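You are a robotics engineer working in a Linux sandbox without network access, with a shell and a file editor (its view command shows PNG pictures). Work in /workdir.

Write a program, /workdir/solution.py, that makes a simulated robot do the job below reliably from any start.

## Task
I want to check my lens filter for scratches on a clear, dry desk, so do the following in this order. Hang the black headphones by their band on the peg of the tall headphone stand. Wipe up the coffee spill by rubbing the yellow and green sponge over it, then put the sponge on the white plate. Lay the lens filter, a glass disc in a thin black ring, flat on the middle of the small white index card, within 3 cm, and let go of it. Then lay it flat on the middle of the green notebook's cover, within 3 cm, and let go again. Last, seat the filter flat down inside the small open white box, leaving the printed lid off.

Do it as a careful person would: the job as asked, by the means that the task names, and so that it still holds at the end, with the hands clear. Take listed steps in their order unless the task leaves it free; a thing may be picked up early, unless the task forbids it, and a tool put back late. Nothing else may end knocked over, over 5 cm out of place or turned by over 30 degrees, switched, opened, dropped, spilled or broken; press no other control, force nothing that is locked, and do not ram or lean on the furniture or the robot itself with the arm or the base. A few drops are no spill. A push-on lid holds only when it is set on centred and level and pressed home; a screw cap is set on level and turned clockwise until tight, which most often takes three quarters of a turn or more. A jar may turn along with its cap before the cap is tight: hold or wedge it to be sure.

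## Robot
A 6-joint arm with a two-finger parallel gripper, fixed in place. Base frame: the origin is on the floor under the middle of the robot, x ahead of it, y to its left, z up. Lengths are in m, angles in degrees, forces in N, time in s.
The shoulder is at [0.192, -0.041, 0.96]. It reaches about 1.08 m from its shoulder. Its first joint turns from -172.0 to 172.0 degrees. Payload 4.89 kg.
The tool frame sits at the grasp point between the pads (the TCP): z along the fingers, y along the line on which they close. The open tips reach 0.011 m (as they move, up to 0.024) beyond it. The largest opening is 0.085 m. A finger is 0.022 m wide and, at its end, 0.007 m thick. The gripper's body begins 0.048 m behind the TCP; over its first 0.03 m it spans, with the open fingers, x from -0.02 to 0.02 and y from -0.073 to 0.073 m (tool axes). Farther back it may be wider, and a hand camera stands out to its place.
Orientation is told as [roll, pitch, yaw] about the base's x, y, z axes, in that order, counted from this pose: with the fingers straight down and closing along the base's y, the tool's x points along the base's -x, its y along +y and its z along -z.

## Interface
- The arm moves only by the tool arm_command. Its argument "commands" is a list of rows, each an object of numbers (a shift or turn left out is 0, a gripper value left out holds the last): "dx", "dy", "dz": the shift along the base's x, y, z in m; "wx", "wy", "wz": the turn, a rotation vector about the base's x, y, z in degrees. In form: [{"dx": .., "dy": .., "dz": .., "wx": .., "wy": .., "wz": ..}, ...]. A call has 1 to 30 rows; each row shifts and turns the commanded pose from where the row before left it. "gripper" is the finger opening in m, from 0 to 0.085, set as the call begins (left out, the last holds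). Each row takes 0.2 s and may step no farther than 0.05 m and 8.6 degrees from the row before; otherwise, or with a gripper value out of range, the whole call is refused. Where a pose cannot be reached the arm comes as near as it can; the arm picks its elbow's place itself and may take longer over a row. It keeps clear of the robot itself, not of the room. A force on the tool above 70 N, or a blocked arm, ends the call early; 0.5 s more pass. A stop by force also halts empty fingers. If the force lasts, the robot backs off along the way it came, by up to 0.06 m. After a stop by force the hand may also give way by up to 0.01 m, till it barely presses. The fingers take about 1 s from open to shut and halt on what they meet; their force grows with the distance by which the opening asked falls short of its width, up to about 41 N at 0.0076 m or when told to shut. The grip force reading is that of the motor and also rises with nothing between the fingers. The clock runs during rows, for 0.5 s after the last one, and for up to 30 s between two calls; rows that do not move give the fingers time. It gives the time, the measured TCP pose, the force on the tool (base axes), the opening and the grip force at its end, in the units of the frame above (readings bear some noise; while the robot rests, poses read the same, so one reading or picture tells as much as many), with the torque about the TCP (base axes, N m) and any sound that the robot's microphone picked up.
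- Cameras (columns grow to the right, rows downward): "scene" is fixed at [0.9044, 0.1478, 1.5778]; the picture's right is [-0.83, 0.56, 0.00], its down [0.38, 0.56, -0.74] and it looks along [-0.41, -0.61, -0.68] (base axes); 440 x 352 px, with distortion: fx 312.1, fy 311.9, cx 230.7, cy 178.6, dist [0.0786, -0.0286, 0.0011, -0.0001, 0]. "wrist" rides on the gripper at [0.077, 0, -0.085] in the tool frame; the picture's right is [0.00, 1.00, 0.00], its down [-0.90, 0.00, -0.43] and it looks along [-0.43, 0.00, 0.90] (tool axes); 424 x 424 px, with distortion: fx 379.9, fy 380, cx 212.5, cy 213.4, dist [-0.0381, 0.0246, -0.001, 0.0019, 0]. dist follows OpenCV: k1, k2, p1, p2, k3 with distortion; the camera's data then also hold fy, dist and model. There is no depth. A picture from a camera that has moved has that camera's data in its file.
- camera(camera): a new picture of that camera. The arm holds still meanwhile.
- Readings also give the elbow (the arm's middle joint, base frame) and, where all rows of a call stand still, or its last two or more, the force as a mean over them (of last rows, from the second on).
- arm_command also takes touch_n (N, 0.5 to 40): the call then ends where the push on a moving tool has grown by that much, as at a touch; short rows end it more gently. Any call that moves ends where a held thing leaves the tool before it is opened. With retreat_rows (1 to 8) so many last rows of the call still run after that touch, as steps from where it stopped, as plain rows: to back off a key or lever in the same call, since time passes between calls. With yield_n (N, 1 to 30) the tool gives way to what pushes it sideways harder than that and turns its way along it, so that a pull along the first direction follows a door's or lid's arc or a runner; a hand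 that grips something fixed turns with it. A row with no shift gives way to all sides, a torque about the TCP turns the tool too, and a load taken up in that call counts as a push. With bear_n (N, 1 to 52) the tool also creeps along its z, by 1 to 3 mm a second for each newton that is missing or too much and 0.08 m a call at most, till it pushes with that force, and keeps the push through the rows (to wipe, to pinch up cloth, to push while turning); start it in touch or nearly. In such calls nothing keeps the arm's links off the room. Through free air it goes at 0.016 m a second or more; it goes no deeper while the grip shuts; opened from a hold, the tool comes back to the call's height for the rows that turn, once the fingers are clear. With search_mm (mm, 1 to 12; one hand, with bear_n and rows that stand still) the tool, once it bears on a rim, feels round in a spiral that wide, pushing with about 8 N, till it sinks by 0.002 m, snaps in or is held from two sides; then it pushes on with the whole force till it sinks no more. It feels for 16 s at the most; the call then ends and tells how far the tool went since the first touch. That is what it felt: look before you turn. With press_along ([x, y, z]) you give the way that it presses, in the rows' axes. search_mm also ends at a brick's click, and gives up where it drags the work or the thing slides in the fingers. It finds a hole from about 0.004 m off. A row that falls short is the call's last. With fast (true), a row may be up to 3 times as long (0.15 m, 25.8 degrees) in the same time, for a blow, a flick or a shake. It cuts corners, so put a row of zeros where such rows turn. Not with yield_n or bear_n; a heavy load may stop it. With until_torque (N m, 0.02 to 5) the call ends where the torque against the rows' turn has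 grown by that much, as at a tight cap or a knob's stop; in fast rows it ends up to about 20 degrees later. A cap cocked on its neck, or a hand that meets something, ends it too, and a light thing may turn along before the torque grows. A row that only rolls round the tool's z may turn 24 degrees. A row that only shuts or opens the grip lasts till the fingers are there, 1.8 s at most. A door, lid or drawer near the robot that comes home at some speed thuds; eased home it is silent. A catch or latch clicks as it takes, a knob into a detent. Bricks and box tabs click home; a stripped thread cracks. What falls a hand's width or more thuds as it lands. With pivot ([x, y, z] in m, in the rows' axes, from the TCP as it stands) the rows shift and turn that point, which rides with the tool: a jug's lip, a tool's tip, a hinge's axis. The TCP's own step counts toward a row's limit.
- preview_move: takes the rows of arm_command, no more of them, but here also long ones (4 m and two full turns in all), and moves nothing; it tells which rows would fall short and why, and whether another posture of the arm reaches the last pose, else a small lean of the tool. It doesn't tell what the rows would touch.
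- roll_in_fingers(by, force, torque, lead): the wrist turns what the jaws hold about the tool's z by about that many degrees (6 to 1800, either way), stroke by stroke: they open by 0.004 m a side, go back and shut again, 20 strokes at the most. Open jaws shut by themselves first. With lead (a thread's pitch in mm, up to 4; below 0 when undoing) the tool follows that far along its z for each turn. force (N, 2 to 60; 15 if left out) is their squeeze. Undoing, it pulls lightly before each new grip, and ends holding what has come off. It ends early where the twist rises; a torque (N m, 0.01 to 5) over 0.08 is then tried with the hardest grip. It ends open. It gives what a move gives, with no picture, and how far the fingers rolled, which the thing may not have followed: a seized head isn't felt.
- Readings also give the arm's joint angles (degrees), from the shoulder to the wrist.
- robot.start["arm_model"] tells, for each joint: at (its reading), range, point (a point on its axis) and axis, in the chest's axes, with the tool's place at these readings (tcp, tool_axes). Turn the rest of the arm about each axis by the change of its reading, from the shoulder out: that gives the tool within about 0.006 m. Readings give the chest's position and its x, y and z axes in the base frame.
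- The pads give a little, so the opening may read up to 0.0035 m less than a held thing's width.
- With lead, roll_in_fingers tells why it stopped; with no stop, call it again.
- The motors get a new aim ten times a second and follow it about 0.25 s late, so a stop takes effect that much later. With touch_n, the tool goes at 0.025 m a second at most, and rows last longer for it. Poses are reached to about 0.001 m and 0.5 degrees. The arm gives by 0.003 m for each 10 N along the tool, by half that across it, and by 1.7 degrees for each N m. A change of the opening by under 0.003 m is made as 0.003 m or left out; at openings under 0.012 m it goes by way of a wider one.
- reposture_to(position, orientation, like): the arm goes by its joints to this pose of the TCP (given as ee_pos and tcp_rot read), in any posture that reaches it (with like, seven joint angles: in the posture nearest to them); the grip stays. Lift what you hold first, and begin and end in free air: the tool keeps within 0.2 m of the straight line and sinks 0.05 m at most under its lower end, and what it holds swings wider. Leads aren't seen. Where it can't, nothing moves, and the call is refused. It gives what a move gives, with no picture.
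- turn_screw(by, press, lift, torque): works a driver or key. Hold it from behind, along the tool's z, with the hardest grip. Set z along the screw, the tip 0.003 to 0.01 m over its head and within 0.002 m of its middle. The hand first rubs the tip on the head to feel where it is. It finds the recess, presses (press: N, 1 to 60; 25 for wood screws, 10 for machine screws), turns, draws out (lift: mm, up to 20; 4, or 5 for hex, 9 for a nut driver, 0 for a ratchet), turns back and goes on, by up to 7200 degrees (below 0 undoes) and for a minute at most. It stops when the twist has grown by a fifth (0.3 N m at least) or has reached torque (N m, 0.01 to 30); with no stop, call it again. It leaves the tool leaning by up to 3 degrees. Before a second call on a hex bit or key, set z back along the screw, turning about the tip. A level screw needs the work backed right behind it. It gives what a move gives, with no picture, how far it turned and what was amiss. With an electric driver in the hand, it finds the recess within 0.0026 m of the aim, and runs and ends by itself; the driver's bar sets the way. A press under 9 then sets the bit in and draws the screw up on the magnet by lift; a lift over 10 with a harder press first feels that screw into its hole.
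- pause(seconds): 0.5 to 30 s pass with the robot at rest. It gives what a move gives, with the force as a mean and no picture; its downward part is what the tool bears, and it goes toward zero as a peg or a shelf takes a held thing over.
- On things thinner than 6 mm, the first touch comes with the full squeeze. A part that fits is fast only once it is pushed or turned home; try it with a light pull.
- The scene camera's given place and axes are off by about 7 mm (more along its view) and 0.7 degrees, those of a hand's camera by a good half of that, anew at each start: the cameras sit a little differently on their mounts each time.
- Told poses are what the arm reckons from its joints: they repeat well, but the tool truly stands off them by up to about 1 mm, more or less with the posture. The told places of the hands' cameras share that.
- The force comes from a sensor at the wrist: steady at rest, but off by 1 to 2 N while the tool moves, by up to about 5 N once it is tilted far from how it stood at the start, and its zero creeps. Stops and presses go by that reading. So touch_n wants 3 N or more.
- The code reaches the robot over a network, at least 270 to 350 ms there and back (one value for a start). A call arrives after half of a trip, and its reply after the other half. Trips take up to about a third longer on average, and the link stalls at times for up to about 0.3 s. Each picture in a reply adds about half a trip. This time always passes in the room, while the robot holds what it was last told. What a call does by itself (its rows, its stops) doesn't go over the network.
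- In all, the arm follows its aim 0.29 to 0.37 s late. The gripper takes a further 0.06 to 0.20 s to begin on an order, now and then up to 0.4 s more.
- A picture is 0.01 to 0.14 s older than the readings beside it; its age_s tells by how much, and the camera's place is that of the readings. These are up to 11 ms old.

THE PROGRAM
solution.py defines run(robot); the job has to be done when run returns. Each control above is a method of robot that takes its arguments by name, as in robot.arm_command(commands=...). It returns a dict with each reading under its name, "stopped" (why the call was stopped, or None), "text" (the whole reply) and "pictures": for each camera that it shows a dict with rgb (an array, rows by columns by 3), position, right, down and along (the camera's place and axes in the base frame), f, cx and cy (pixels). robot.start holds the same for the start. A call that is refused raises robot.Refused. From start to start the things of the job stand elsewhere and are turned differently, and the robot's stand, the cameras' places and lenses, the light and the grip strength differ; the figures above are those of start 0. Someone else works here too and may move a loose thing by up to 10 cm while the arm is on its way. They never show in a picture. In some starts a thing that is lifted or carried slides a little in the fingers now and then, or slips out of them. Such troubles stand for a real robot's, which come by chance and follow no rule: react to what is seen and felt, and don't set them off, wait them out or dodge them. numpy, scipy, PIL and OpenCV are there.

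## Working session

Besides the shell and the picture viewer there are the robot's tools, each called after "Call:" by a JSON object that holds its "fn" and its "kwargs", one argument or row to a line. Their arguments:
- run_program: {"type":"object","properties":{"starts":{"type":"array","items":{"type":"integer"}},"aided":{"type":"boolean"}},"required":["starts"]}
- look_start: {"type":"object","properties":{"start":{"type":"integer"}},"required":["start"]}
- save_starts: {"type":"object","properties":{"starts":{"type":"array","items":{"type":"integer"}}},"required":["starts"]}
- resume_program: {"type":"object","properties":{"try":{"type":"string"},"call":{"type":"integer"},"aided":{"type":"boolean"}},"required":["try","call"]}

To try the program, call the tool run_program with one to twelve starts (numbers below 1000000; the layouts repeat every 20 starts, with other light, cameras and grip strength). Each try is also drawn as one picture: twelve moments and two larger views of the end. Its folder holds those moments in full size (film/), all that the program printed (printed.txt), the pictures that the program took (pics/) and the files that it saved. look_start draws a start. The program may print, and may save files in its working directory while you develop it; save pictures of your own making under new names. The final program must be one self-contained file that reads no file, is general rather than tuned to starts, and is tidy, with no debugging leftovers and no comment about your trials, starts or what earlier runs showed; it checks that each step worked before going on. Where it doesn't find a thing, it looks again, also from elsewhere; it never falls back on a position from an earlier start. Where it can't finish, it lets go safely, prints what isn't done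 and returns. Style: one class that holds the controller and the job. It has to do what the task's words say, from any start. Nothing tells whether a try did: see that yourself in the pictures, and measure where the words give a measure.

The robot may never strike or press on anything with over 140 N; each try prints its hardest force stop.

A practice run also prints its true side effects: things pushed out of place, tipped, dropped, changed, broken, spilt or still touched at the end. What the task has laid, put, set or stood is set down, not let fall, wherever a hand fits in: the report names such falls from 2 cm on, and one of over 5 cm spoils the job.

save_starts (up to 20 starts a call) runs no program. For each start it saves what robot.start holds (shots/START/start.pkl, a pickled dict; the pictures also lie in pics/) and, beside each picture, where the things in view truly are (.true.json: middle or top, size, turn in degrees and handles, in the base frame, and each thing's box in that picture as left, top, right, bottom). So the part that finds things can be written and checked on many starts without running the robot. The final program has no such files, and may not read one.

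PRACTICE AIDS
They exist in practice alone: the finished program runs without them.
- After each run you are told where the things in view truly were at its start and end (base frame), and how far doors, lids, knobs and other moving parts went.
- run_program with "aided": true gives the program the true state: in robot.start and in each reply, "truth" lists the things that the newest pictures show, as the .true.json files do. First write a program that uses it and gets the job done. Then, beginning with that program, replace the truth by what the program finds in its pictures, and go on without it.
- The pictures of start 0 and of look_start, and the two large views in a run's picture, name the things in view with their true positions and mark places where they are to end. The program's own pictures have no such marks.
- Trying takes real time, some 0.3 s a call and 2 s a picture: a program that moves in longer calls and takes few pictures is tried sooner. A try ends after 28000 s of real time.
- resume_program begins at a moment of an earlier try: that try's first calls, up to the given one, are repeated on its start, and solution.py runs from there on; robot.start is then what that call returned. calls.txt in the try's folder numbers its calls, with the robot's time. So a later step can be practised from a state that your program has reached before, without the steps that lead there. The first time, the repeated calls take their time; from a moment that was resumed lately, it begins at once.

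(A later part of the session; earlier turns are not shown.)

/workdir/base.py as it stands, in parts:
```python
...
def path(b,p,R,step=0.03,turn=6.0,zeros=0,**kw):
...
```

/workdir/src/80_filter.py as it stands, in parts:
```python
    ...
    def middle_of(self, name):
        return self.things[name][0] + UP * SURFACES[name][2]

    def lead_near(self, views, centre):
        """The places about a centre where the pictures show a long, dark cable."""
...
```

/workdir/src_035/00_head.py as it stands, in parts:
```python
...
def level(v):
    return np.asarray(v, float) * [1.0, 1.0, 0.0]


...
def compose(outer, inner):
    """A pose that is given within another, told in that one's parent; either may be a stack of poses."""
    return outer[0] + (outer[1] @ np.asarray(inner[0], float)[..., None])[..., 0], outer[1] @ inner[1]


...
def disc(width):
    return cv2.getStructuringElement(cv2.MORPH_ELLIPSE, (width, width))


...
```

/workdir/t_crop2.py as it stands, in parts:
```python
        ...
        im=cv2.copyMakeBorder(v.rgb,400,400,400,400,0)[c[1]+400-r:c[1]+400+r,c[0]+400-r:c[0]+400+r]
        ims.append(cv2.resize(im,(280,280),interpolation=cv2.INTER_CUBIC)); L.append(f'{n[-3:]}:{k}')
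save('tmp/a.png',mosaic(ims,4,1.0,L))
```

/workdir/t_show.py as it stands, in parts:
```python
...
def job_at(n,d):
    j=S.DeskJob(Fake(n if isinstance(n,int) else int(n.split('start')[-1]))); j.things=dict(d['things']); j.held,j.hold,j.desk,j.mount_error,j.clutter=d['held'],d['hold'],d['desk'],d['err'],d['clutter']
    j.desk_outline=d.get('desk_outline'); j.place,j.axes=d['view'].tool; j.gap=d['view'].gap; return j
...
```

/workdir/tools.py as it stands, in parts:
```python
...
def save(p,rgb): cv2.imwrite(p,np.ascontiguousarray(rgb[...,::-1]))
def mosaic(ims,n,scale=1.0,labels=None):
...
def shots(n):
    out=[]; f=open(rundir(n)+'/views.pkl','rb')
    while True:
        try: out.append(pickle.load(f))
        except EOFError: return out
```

View /workdir/runs/036_start431/film.png

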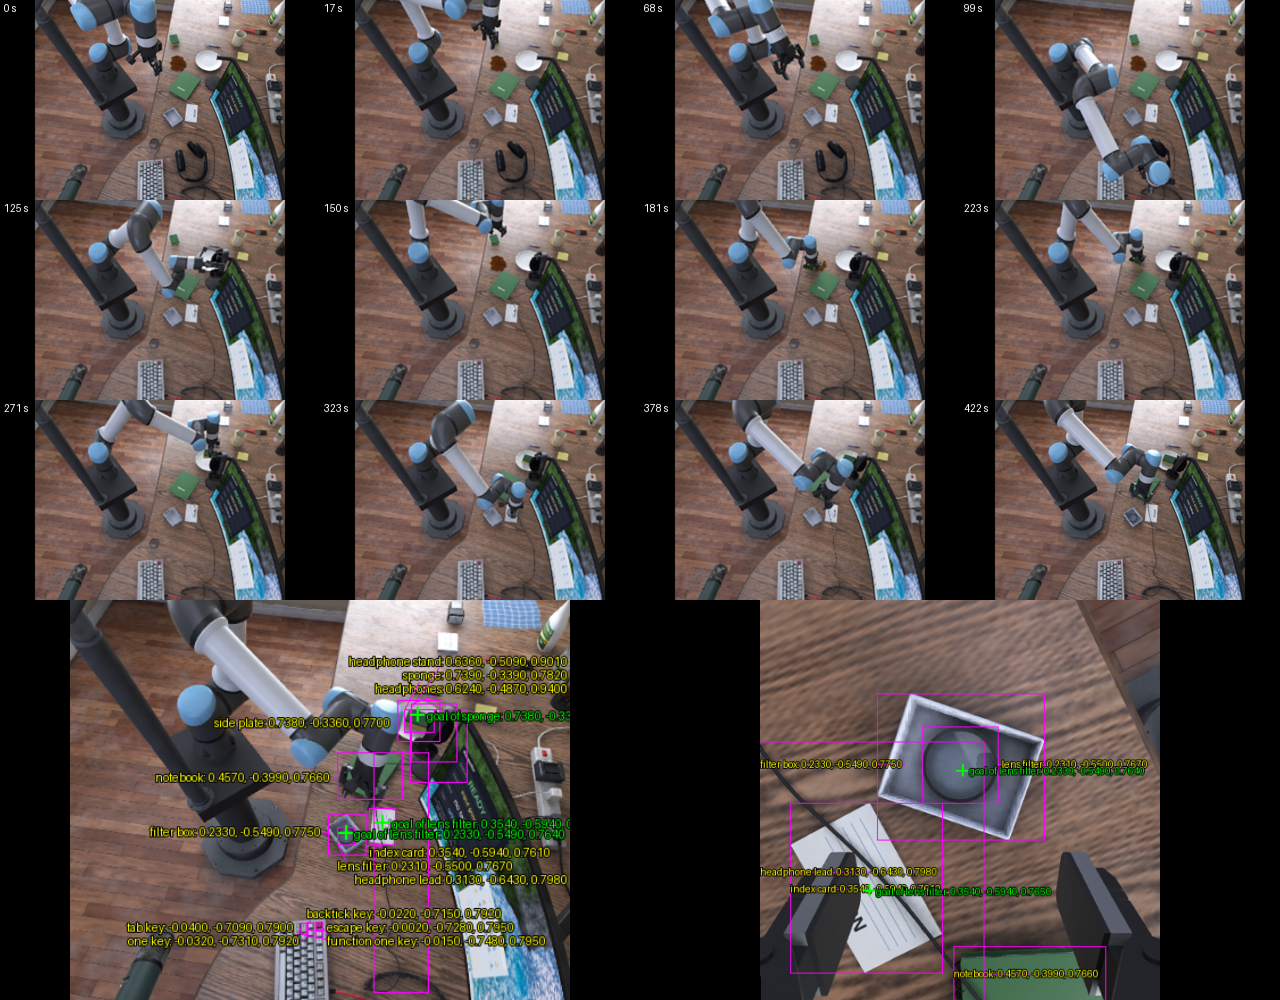

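```bash
cd /workdir && python t_show.py -p 036_start431:29,35,36,37,39,40,41,42,44,45,46,47; sed -n 113,178p runs/036_start431/log.txt | grep -v "PIC\|notice\|fit" | cut -c1-170
```

```text
289.6 travel<look_at<find<free_place_on 17  p [ 0.3154 -0.6145  0.9519] F [-2.4, 0.0, 0.3] gap 0.0807 0.0 q [-86  28  83 103  70  65]  
292.7 travel<look_at<find<find_filter 8  p [ 0.0174 -0.6512  0.9339] F [-1.1, 0.2, 0.8] gap 0.0807 0.1 q [-107   35   71   86   84   13]  
295.4 travel<look_at<find<find_filter 6  p [ 0.1216 -0.6024  0.918 ] F [0.3, 0.8, 0.5] gap 0.0807 0.1 q [-87  25  95 117 115  23]  
297.9 travel<line_up<take_filter<move_filter<<lambda> 5 {'gripper': 0.085} p [ 0.0389 -0.6153  0.8836] F [-1.2, 0.2, 0.2] gap 0.0852 0.0 q [-104   24   99  123   90   21]
300.4 grip<take_filter<move_filter<<lambda><work<run 4 {'gripper': 0.075} p [ 0.039  -0.6152  0.8836] F [-1.0, 0.1, 0.7] gap 0.0753 0.0 q [-104   24   99  124   89   20] 
301.7 reach_filter<take_filter<move_filter<<lambda><work 2  p [ 0.04   -0.6164  0.8289] F [-0.5, -0.2, 0.5] gap 0.0753 0.0 q [-104   29  101  131   90   21]  
304.4 reach_filter<take_filter<move_filter<<lambda><work 5 {'touch_n': 5} p [ 0.0394 -0.6174  0.7869] F [-1.4, 0.3, 0.8] gap 0.0753 0.1 q [-104   33  103  136   89   21] 
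306.4 lower<reach_filter<take_filter<move_filter 6 {'touch_n': 3.0} p [ 0.0397 -0.6175  0.7748] F [-0.7, 0.1, 1.4] gap 0.0753 0.2 q [-104   34  103  138   89   21] STOP s
307.6 reach_filter<take_filter<move_filter<<lambda> 1  p [ 0.0395 -0.6173  0.7799] F [-0.6, -0.2, 0.3] gap 0.0753 0.1 q [-104   34  103  137   89   21]  
310.2 grip<close_on<take_filter<move_filter<<lambda><work 4 {'gripper': 0.055} p [ 0.0396 -0.6174  0.7801] F [-0.6, -0.1, 0.6] gap 0.0585 18.8 q [-104   34  103  137   89
312.4 take_filter<move_filter<<lambda><work 6  p [ 0.0398 -0.6169  0.8247] F [-0.9, 0.2, -0.4] gap 0.0585 18.9 q [-104   29  102  131   89   21]  
317.6 travel<lay_filter<move_filter<<lambda><work 21  p [ 0.3552 -0.5943  0.8323] F [-1.0, 0.1, 0.4] gap 0.0585 19.0 q [-75  34  93 127  90 -37]  
319.2 lay_filter<move_filter<<lambda><work<run 1  p [ 0.3543 -0.5952  0.8272] F [-1.0, 0.2, 0.3] gap 0.0585 18.6 q [-75  34  93 127  90 -38]  
322.8 lower<lay_filter<move_filter<<lambda> 14 {'touch_n': 3.0} p [ 0.3545 -0.5955  0.7826] F [-0.9, 0.2, 0.7] gap 0.0585 18.9 q [-75  38  94 132  90 -38] STOP stopped in
325.0 grip<let_go<lay_down<lay_filter<move_filter<<lambda> 4 {'gripper': 0.075} p [ 0.3545 -0.5955  0.7826] F [-0.9, 0.1, 0.7] gap 0.0756 0.0 q [-75  38  94 132  90 -38] 
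327.7 lay_down<lay_filter<move_filter<<lambda> 9  p [ 0.3545 -0.5951  0.8825] F [-1.0, -0.5, -0.8] gap 0.0756 0.0 q [-75  30  90 120  90 -38]  
331.9 travel<look_at<find<filter_lies_on 16  p [ 0.3785 -0.56    0.9527] F [-1.2, -0.2, -1.3] gap 0.0756 0.0 q [ -65   21   97  130  107 -123]  
334.7 travel<look_at<find<free_place_on 6  p [ 0.4665 -0.3558  0.953 ] F [-0.9, -0.3, -0.8] gap 0.0756 0.0 q [ -47    9  114  135  107 -124]  
337.5 travel<look_at<find<find_filter 6  p [ 0.3762 -0.5601  0.9355] F [-0.9, 0.3, -0.5] gap 0.0756 0.1 q [ -66   22   99  133  107 -124]  
340.2 travel<look_at<find<find_filter 5  p [ 0.3273 -0.4733  0.8912] F [-1.2, -0.3, -2.3] gap 0.0756 0.1 q [ -69   23  138  209  101 -125]  
344.4 travel<line_up<take_filter<move_filter<<lambda> 12 {'gripper': 0.085} p [ 0.3538 -0.5943  0.8866] F [-1.4, -0.2, 0.9] gap 0.0852 0.1 q [-75  29  90 120  89 -57]  
347.2 grip<take_filter<move_filter<<lambda><work<run 4 {'gripper': 0.075} p [ 0.3536 -0.5946  0.8863] F [-1.3, 0.1, 0.6] gap 0.0753 0.1 q [-75  29  90 120  89 -57]  
348.5 reach_filter<take_filter<move_filter<<lambda><work 2  p [ 0.3539 -0.5953  0.8314] F [-0.9, 0.1, 0.5] gap 0.0753 0.1 q [-75  34  93 127  89 -57]  
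351.2 reach_filter<take_filter<move_filter<<lambda><work 5 {'touch_n': 5} p [ 0.3545 -0.5946  0.7887] F [-1.2, 0.0, 1.1] gap 0.0753 0.0 q [-75  38  94 131  90 -58]  
353.1 lower<reach_filter<take_filter<move_filter 6 {'touch_n': 3.0} p [ 0.3543 -0.5947  0.7774] F [-1.5, 0.7, 2.1] gap 0.0753 0.1 q [-75  39  94 133  90 -58] STOP stopped
354.3 reach_filter<take_filter<move_filter<<lambda> 1  p [ 0.3543 -0.5947  0.7826] F [-0.8, 0.4, 0.1] gap 0.0753 0.1 q [-75  38  94 132  90 -58]  
356.9 grip<close_on<take_filter<move_filter<<lambda><work 4 {'gripper': 0.055} p [ 0.3543 -0.5947  0.7827] F [-0.7, 0.5, 0.1] gap 0.0597 18.8 q [-75  38  94 132  90 -58] 
359.1 take_filter<move_filter<<lambda><work 6  p [ 0.3546 -0.5944  0.8274] F [-0.9, -0.3, -0.3] gap 0.0597 18.7 q [-75  34  93 127  90 -58]  
361.9 travel<lay_filter<move_filter<<lambda><work 9  p [ 0.4551 -0.3965  0.8427] F [-1.0, -0.8, 0.9] gap 0.0597 19.3 q [-58  22 111 133  90 -59]  
363.6 lay_filter<move_filter<<lambda><work<run 1  p [ 0.4564 -0.3956  0.8378] F [-1.1, 0.5, 0.3] gap 0.0597 18.9 q [-58  22 111 133  90 -58]  
367.0 lower<lay_filter<move_filter<<lambda> 14 {'touch_n': 3.0} p [ 0.4565 -0.3961  0.7958] F [-1.1, -0.4, 2.3] gap 0.0597 18.9 q [-58  27 112 139  90 -58] STOP stopped i
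369.2 grip<let_go<lay_down<lay_filter<move_filter<<lambda> 4 {'gripper': 0.075} p [ 0.4565 -0.3961  0.7959] F [-0.9, 0.2, 0.9] gap 0.0753 0.0 q [-58  27 112 139  90 -58] 
372.0 lay_down<lay_filter<move_filter<<lambda> 9  p [ 0.4568 -0.3959  0.8958] F [-0.9, 0.1, 0.4] gap 0.0753 0.0 q [-58  17 108 125  90 -58]  
374.0 travel<look_at<find<filter_lies_on 4  p [ 0.4976 -0.385   0.9532] F [-0.9, -0.3, -0.7] gap 0.0753 0.1 q [-47  22  91 103 108 -60]  
378.0 travel<look_at<find<free_place_on 8  p [ 0.2755 -0.5593  0.9531] F [-0.1, 0.9, 0.6] gap 0.0753 0.0 q [-74  24  88 102 107 -60]  
```

View /workdir/tmp/a.png

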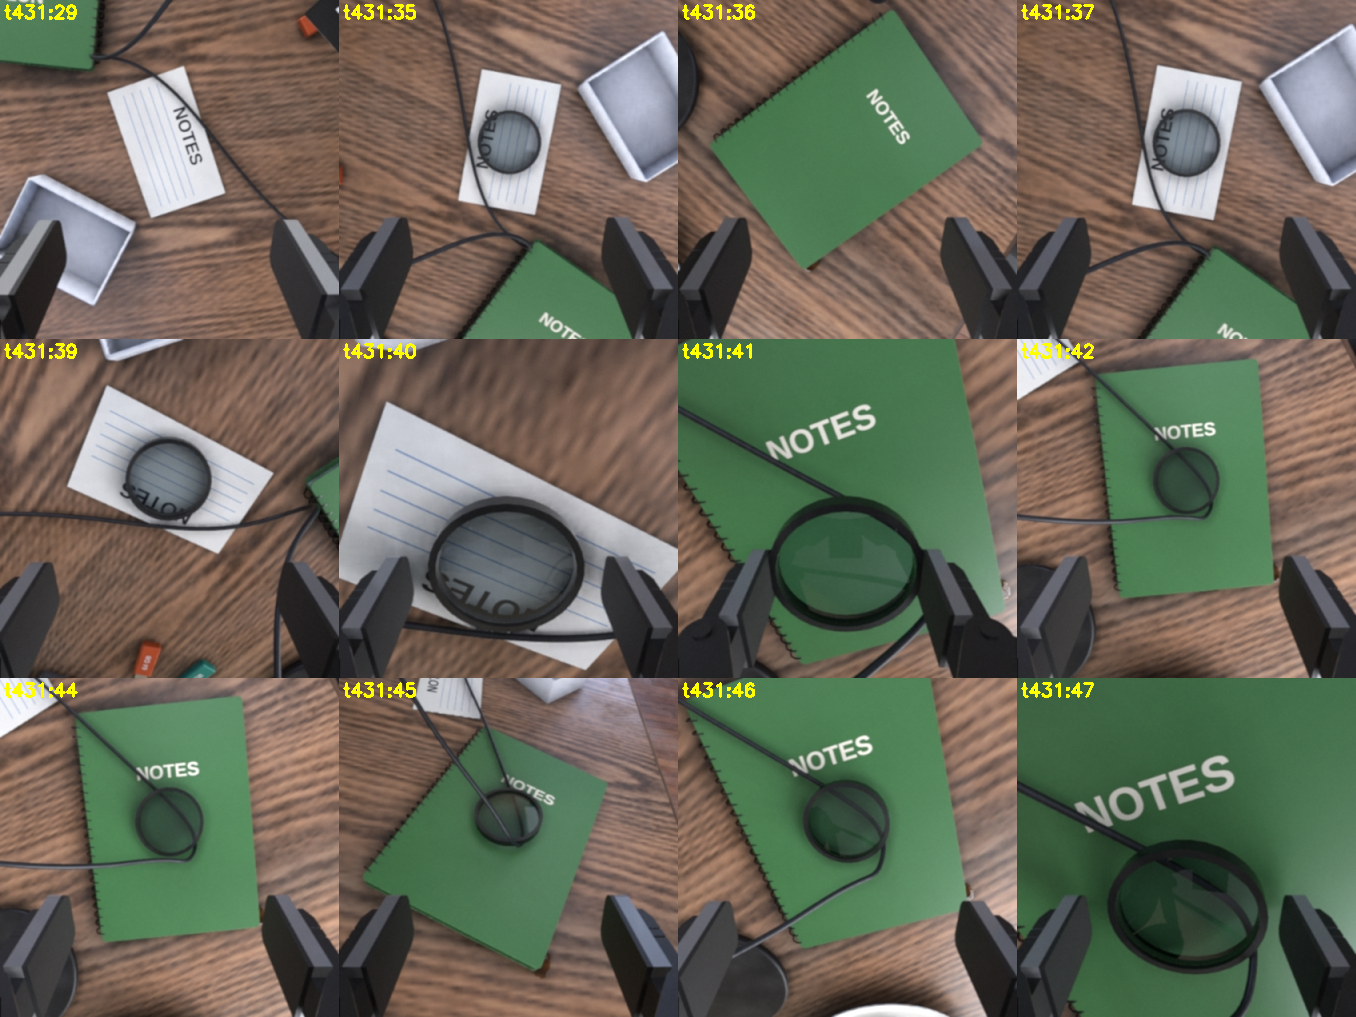

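```bash
cd /workdir && python t_show.py -p 036_start431:17,18,19,22,23,26,28,38 && python - <<'EOF'
from tools import *
D=shots('/workdir/runs/036_start431')
ims=[cv2.resize(D[k]['view'].rgb,None,fx=1.5,fy=1.5,interpolation=cv2.INTER_CUBIC) for k in (19,38)]
save('tmp/b.png',np.hstack(ims))
for k in (19,29,35,38,39): print(k,np.round(D[k]['view'].place,3))
EOF
```

```text
19 [ 0.454 -0.398  1.156]
29 [ 0.352 -0.598  1.055]
35 [ 0.355 -0.594  1.055]
38 [ 0.272 -0.452  0.984]
39 [ 0.283 -0.572  0.968]
```

View /workdir/tmp/a.png

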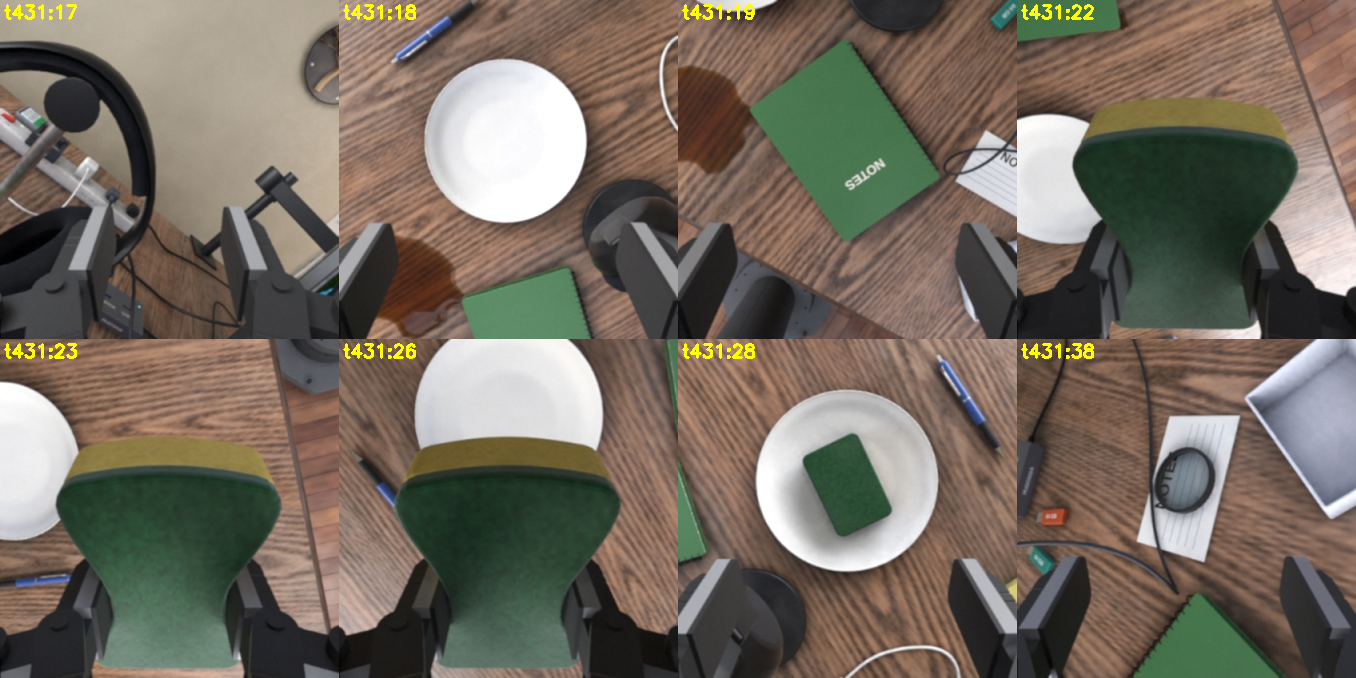

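```bash
cd /workdir && ls -d runs/*/views.pkl | cut -d/ -f2 | cut -d_ -f1 | uniq -c | tr '\n' ' '; cat > tmp/t_snag.py <<'EOF'
import sys,glob; sys.path.insert(0,'/workdir')
from t_show import *
for dr in sorted(sum([glob.glob(f'/workdir/runs/{r}_start*') for r in sys.argv[1:]],[])):
    try: D=shots(dr)
    except Exception as e: print(dr,e); continue
    out=[]; yaw=[]
    for k,d in enumerate(D):
        if d['truth']:
            T={t['name']:t for t in d['truth']}
            if 'headphones' in T and T['headphones']['centre'][2]>.9 and not d['held']=='headphones': yaw.append(round(T['headphones']['yaw']))
        if not d['who'].startswith('lay_filter'): continue
        j=job_at(dr,d); v=d['view']; p=S.compose(v.tool,j.hold)[0]
        name=min(('card','notebook','box'),key=lambda n:np.linalg.norm(S.level(j.things[n][0]-p)))
        j.things['filter']=(np.array([9.,9,0]),np.eye(3))
        lead=j.lead_near([v],j.middle_of(name))
        out.append(f"{k}:{name[:4]} "+(f"{np.linalg.norm(S.level(lead-p),axis=1).min()*1000:.0f}" if len(lead) else '-'))
    print(dr.split('/')[-1],out,yaw[:1],yaw[-1:])
EOF
python tmp/t_snag.py 029 035 036
```

```text
      1 011       4 012      12 013       4 014      10 015      12 017      12 029      12 030      12 031       6 032       6 033       4 034      12 035      12 036 029_start101 ['34:card -', '44:note -', '54:box 64'] [-131] [-129]
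029_start119 ['38:card -', '44:note -', '50:box -'] [-137] [-137]
029_start124 ['33:card -', '39:note -', '45:box -'] [-139] [-140]
029_start202 ['32:card 53', '38:note -', '44:box -'] [-137] [-137]
029_start211 ['35:card -', '41:note -', '47:box -'] [-137] [-137]
029_start220 ['35:card 68', '41:note -', '47:box 103'] [-139] [-139]
029_start238 ['36:card 40', '42:note -', '48:box -'] [-128] [-129]
029_start244 ['33:card -', '39:note -', '45:box -'] [-140] [-140]
029_start249 ['33:card -', '39:note -', '45:box -'] [-138] [-138]
029_start250 ['32:card -', '38:note -', '44:box -'] [-138] [-138]
029_start279 ['35:card -', '41:note -', '47:box -'] [-137] [-137]
029_start307 ['35:card 66', '41:note -', '47:box -'] [-139] [-138]
035_start400 ['43:card 68', '50:note -', '57:box 104'] [-139] [-139]
035_start401 ['35:card -', '42:note -', '49:box -'] [-130] [-130]
035_start402 ['32:card 51', '39:note -', '46:box -'] [-140] [-140]
035_start403 ['41:card -', '48:note -', '55:box -'] [-138] [-138]
035_start404 ['34:card -', '41:note 74', '48:box -'] [-140] [-140]
035_start405 ['37:card -', '44:note -', '51:box -'] [-138] [-139]
035_start406 ['43:card -', '50:note -', '57:box -'] [-138] [-138]
035_start407 ['33:card 68', '40:note -', '47:box 88'] [-139] [-139]
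035_start408 ['36:card 68', '43:note -', '50:box -'] [-139] [-139]
035_start409 ['33:card -', '40:note -', '47:box -'] [-137] [-137]
035_start410 ['34:card 59', '41:note -', '48:box -'] [-139] [-139]
035_start411 ['46:card -', '55:card -', '62:note -', '69:box -'] [-139] [-139]
036_start411 ['36:card -', '43:note -', '54:box -'] [-142] [-142]
036_start412 ['37:card 58', '44:note -', '51:box -'] [-140] [-140]
036_start413 ['33:card -', '40:note -', '47:box -'] [-140] [-141]
036_start414 ['38:card 67', '45:note -', '52:box 104'] [-139] [-139]
036_start415 ['34:card 48', '41:note -', '48:box -'] [-93] [-94]
036_start416 ['39:card -', '46:note -', '53:box -'] [-139] [-139]
036_start417 [] [] []
036_start418 ['41:card 38', '48:note -', '55:box -'] [-132] [-131]
036_start419 ['41:card -', '48:note -', '55:box -'] [-137] [-136]
036_start423 [] [] []
036_start426 ['37:card 64', '44:note -', '51:box -'] [-139] [-139]
036_start431 ['34:card -', '41:note -', '48:box -'] [-140] [-167]
```

```bash
cd /workdir && cat > tmp/t_mos.py <<'EOF'
import sys,glob; sys.path.insert(0,'/workdir')
from t_show import *
ims=[];L=[]
for dr in sorted(sum([glob.glob(f'/workdir/runs/{r}_start*') for r in sys.argv[1:]],[])):
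    D=[d for d in shots(dr) if 'find<free_place_on' in d['who']]
    if D: ims.append(D[0]['view'].rgb); L.append(dr.split('/')[-1].replace('_start',':'))
save('tmp/a.png',mosaic(ims,8,0.46,L)); print(len(ims))
EOF
python tmp/t_mos.py 015 017 029 035 036
```

```text
55
```

View /workdir/tmp/a.png

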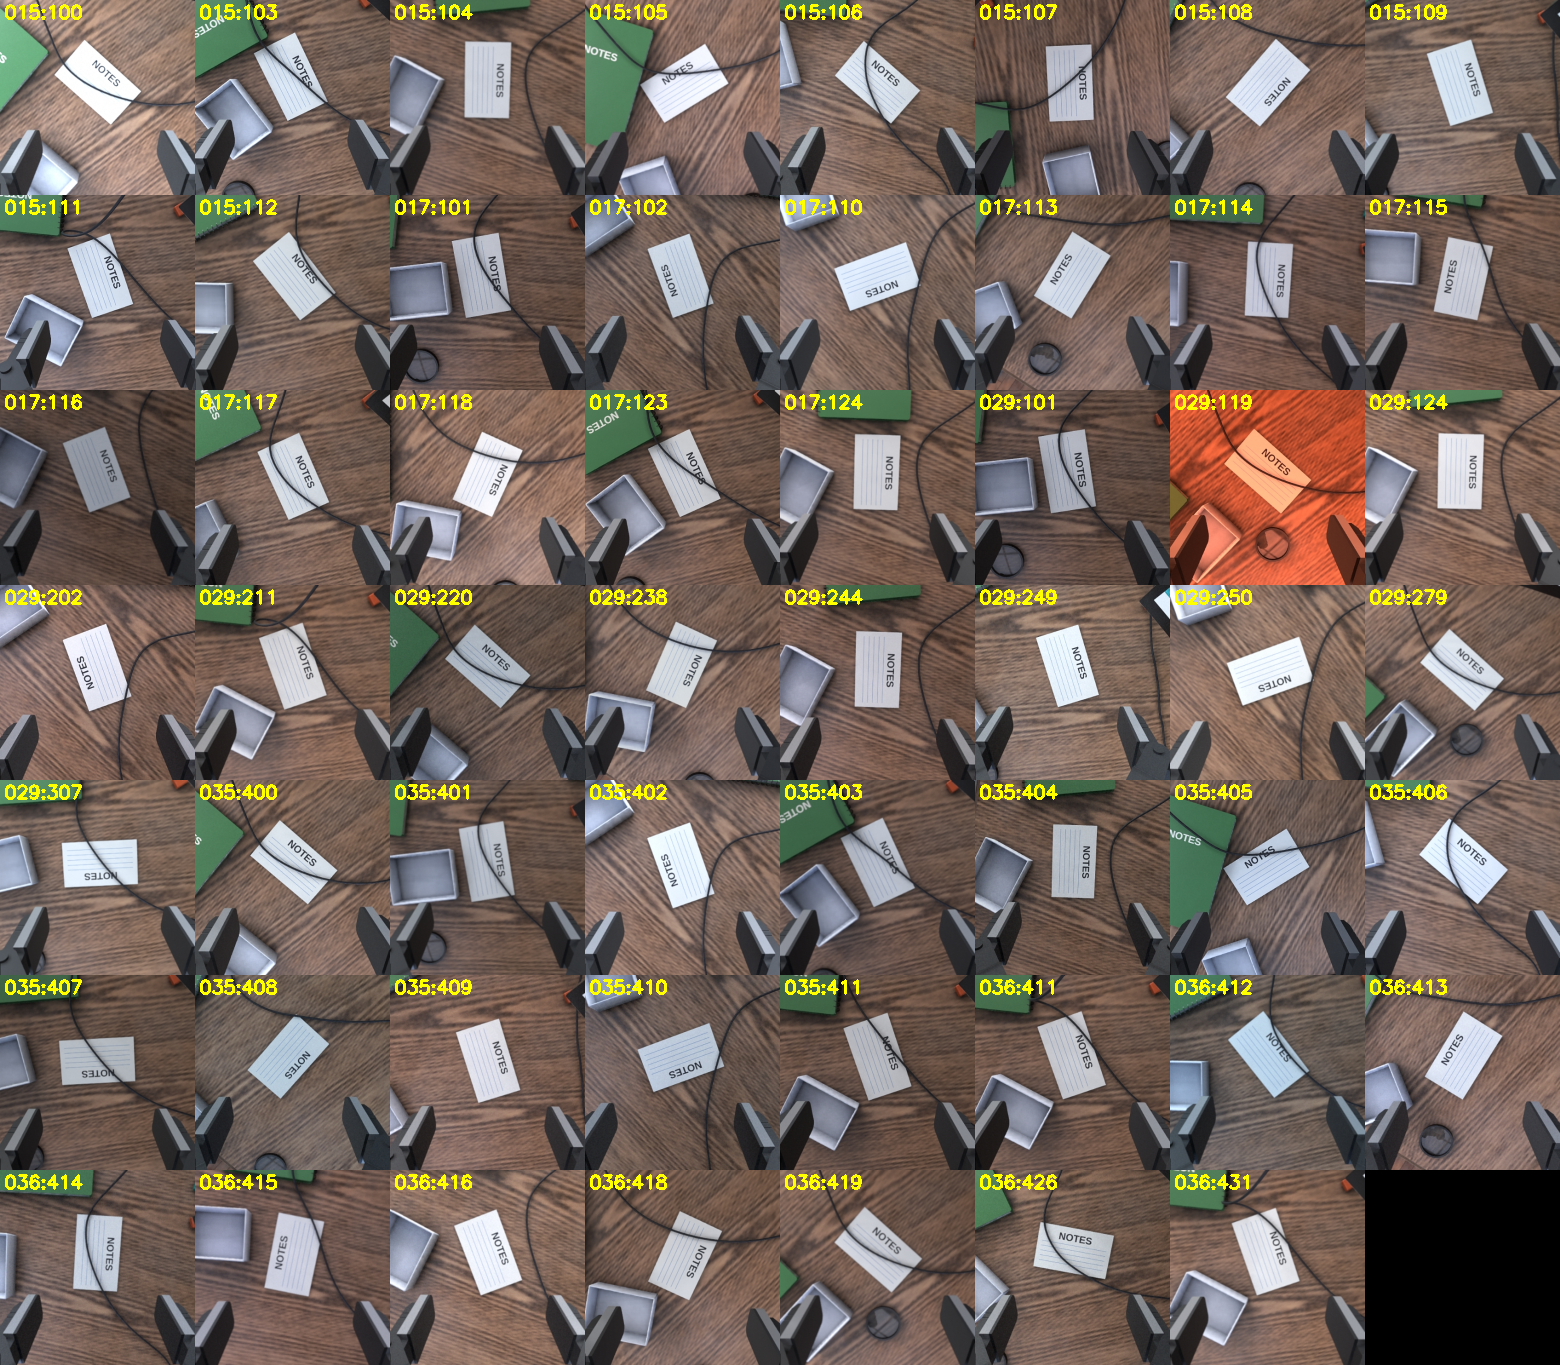

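```bash
cd /workdir && cat > tmp/t_ridge.py <<'EOF'
import sys,glob; sys.path.insert(0,'/workdir')
from t_show import *
ims=[];L=[]
for n,ks in (('036_start431',(41,42,19)),('035_start405',(19,)),('029_start119',(30,)),('017_start116',(28,))):
    dr='/workdir/runs/'+n; D=shots(dr)
    for k in ks:
        if n[:3]!='036': k=[i for i,d in enumerate(D) if 'free_place_on' in d['who']][0]
        d=D[k]; j=job_at(dr,d); v=d['view']; ims.append(v.rgb); L.append(f'{n[-3:]}:{k}')
        for w in ((-.6,-.9,.5),(0,-1.3,0)):
            m=np.log(cv2.GaussianBlur(np.float32(v.rgb),(0,0),.7)+12)@np.float32(w)
            r=cv2.morphologyEx(m,cv2.MORPH_TOPHAT,S.disc(15))
            im=np.uint8(np.clip(r*200,0,255))[...,None].repeat(3,2); im[r>.5]=(255,0,0); ims.append(im); L.append(str(w))
save('tmp/a.png',mosaic(ims,6,0.6,L))
EOF
python tmp/t_ridge.py
```

```text
(no output)
```

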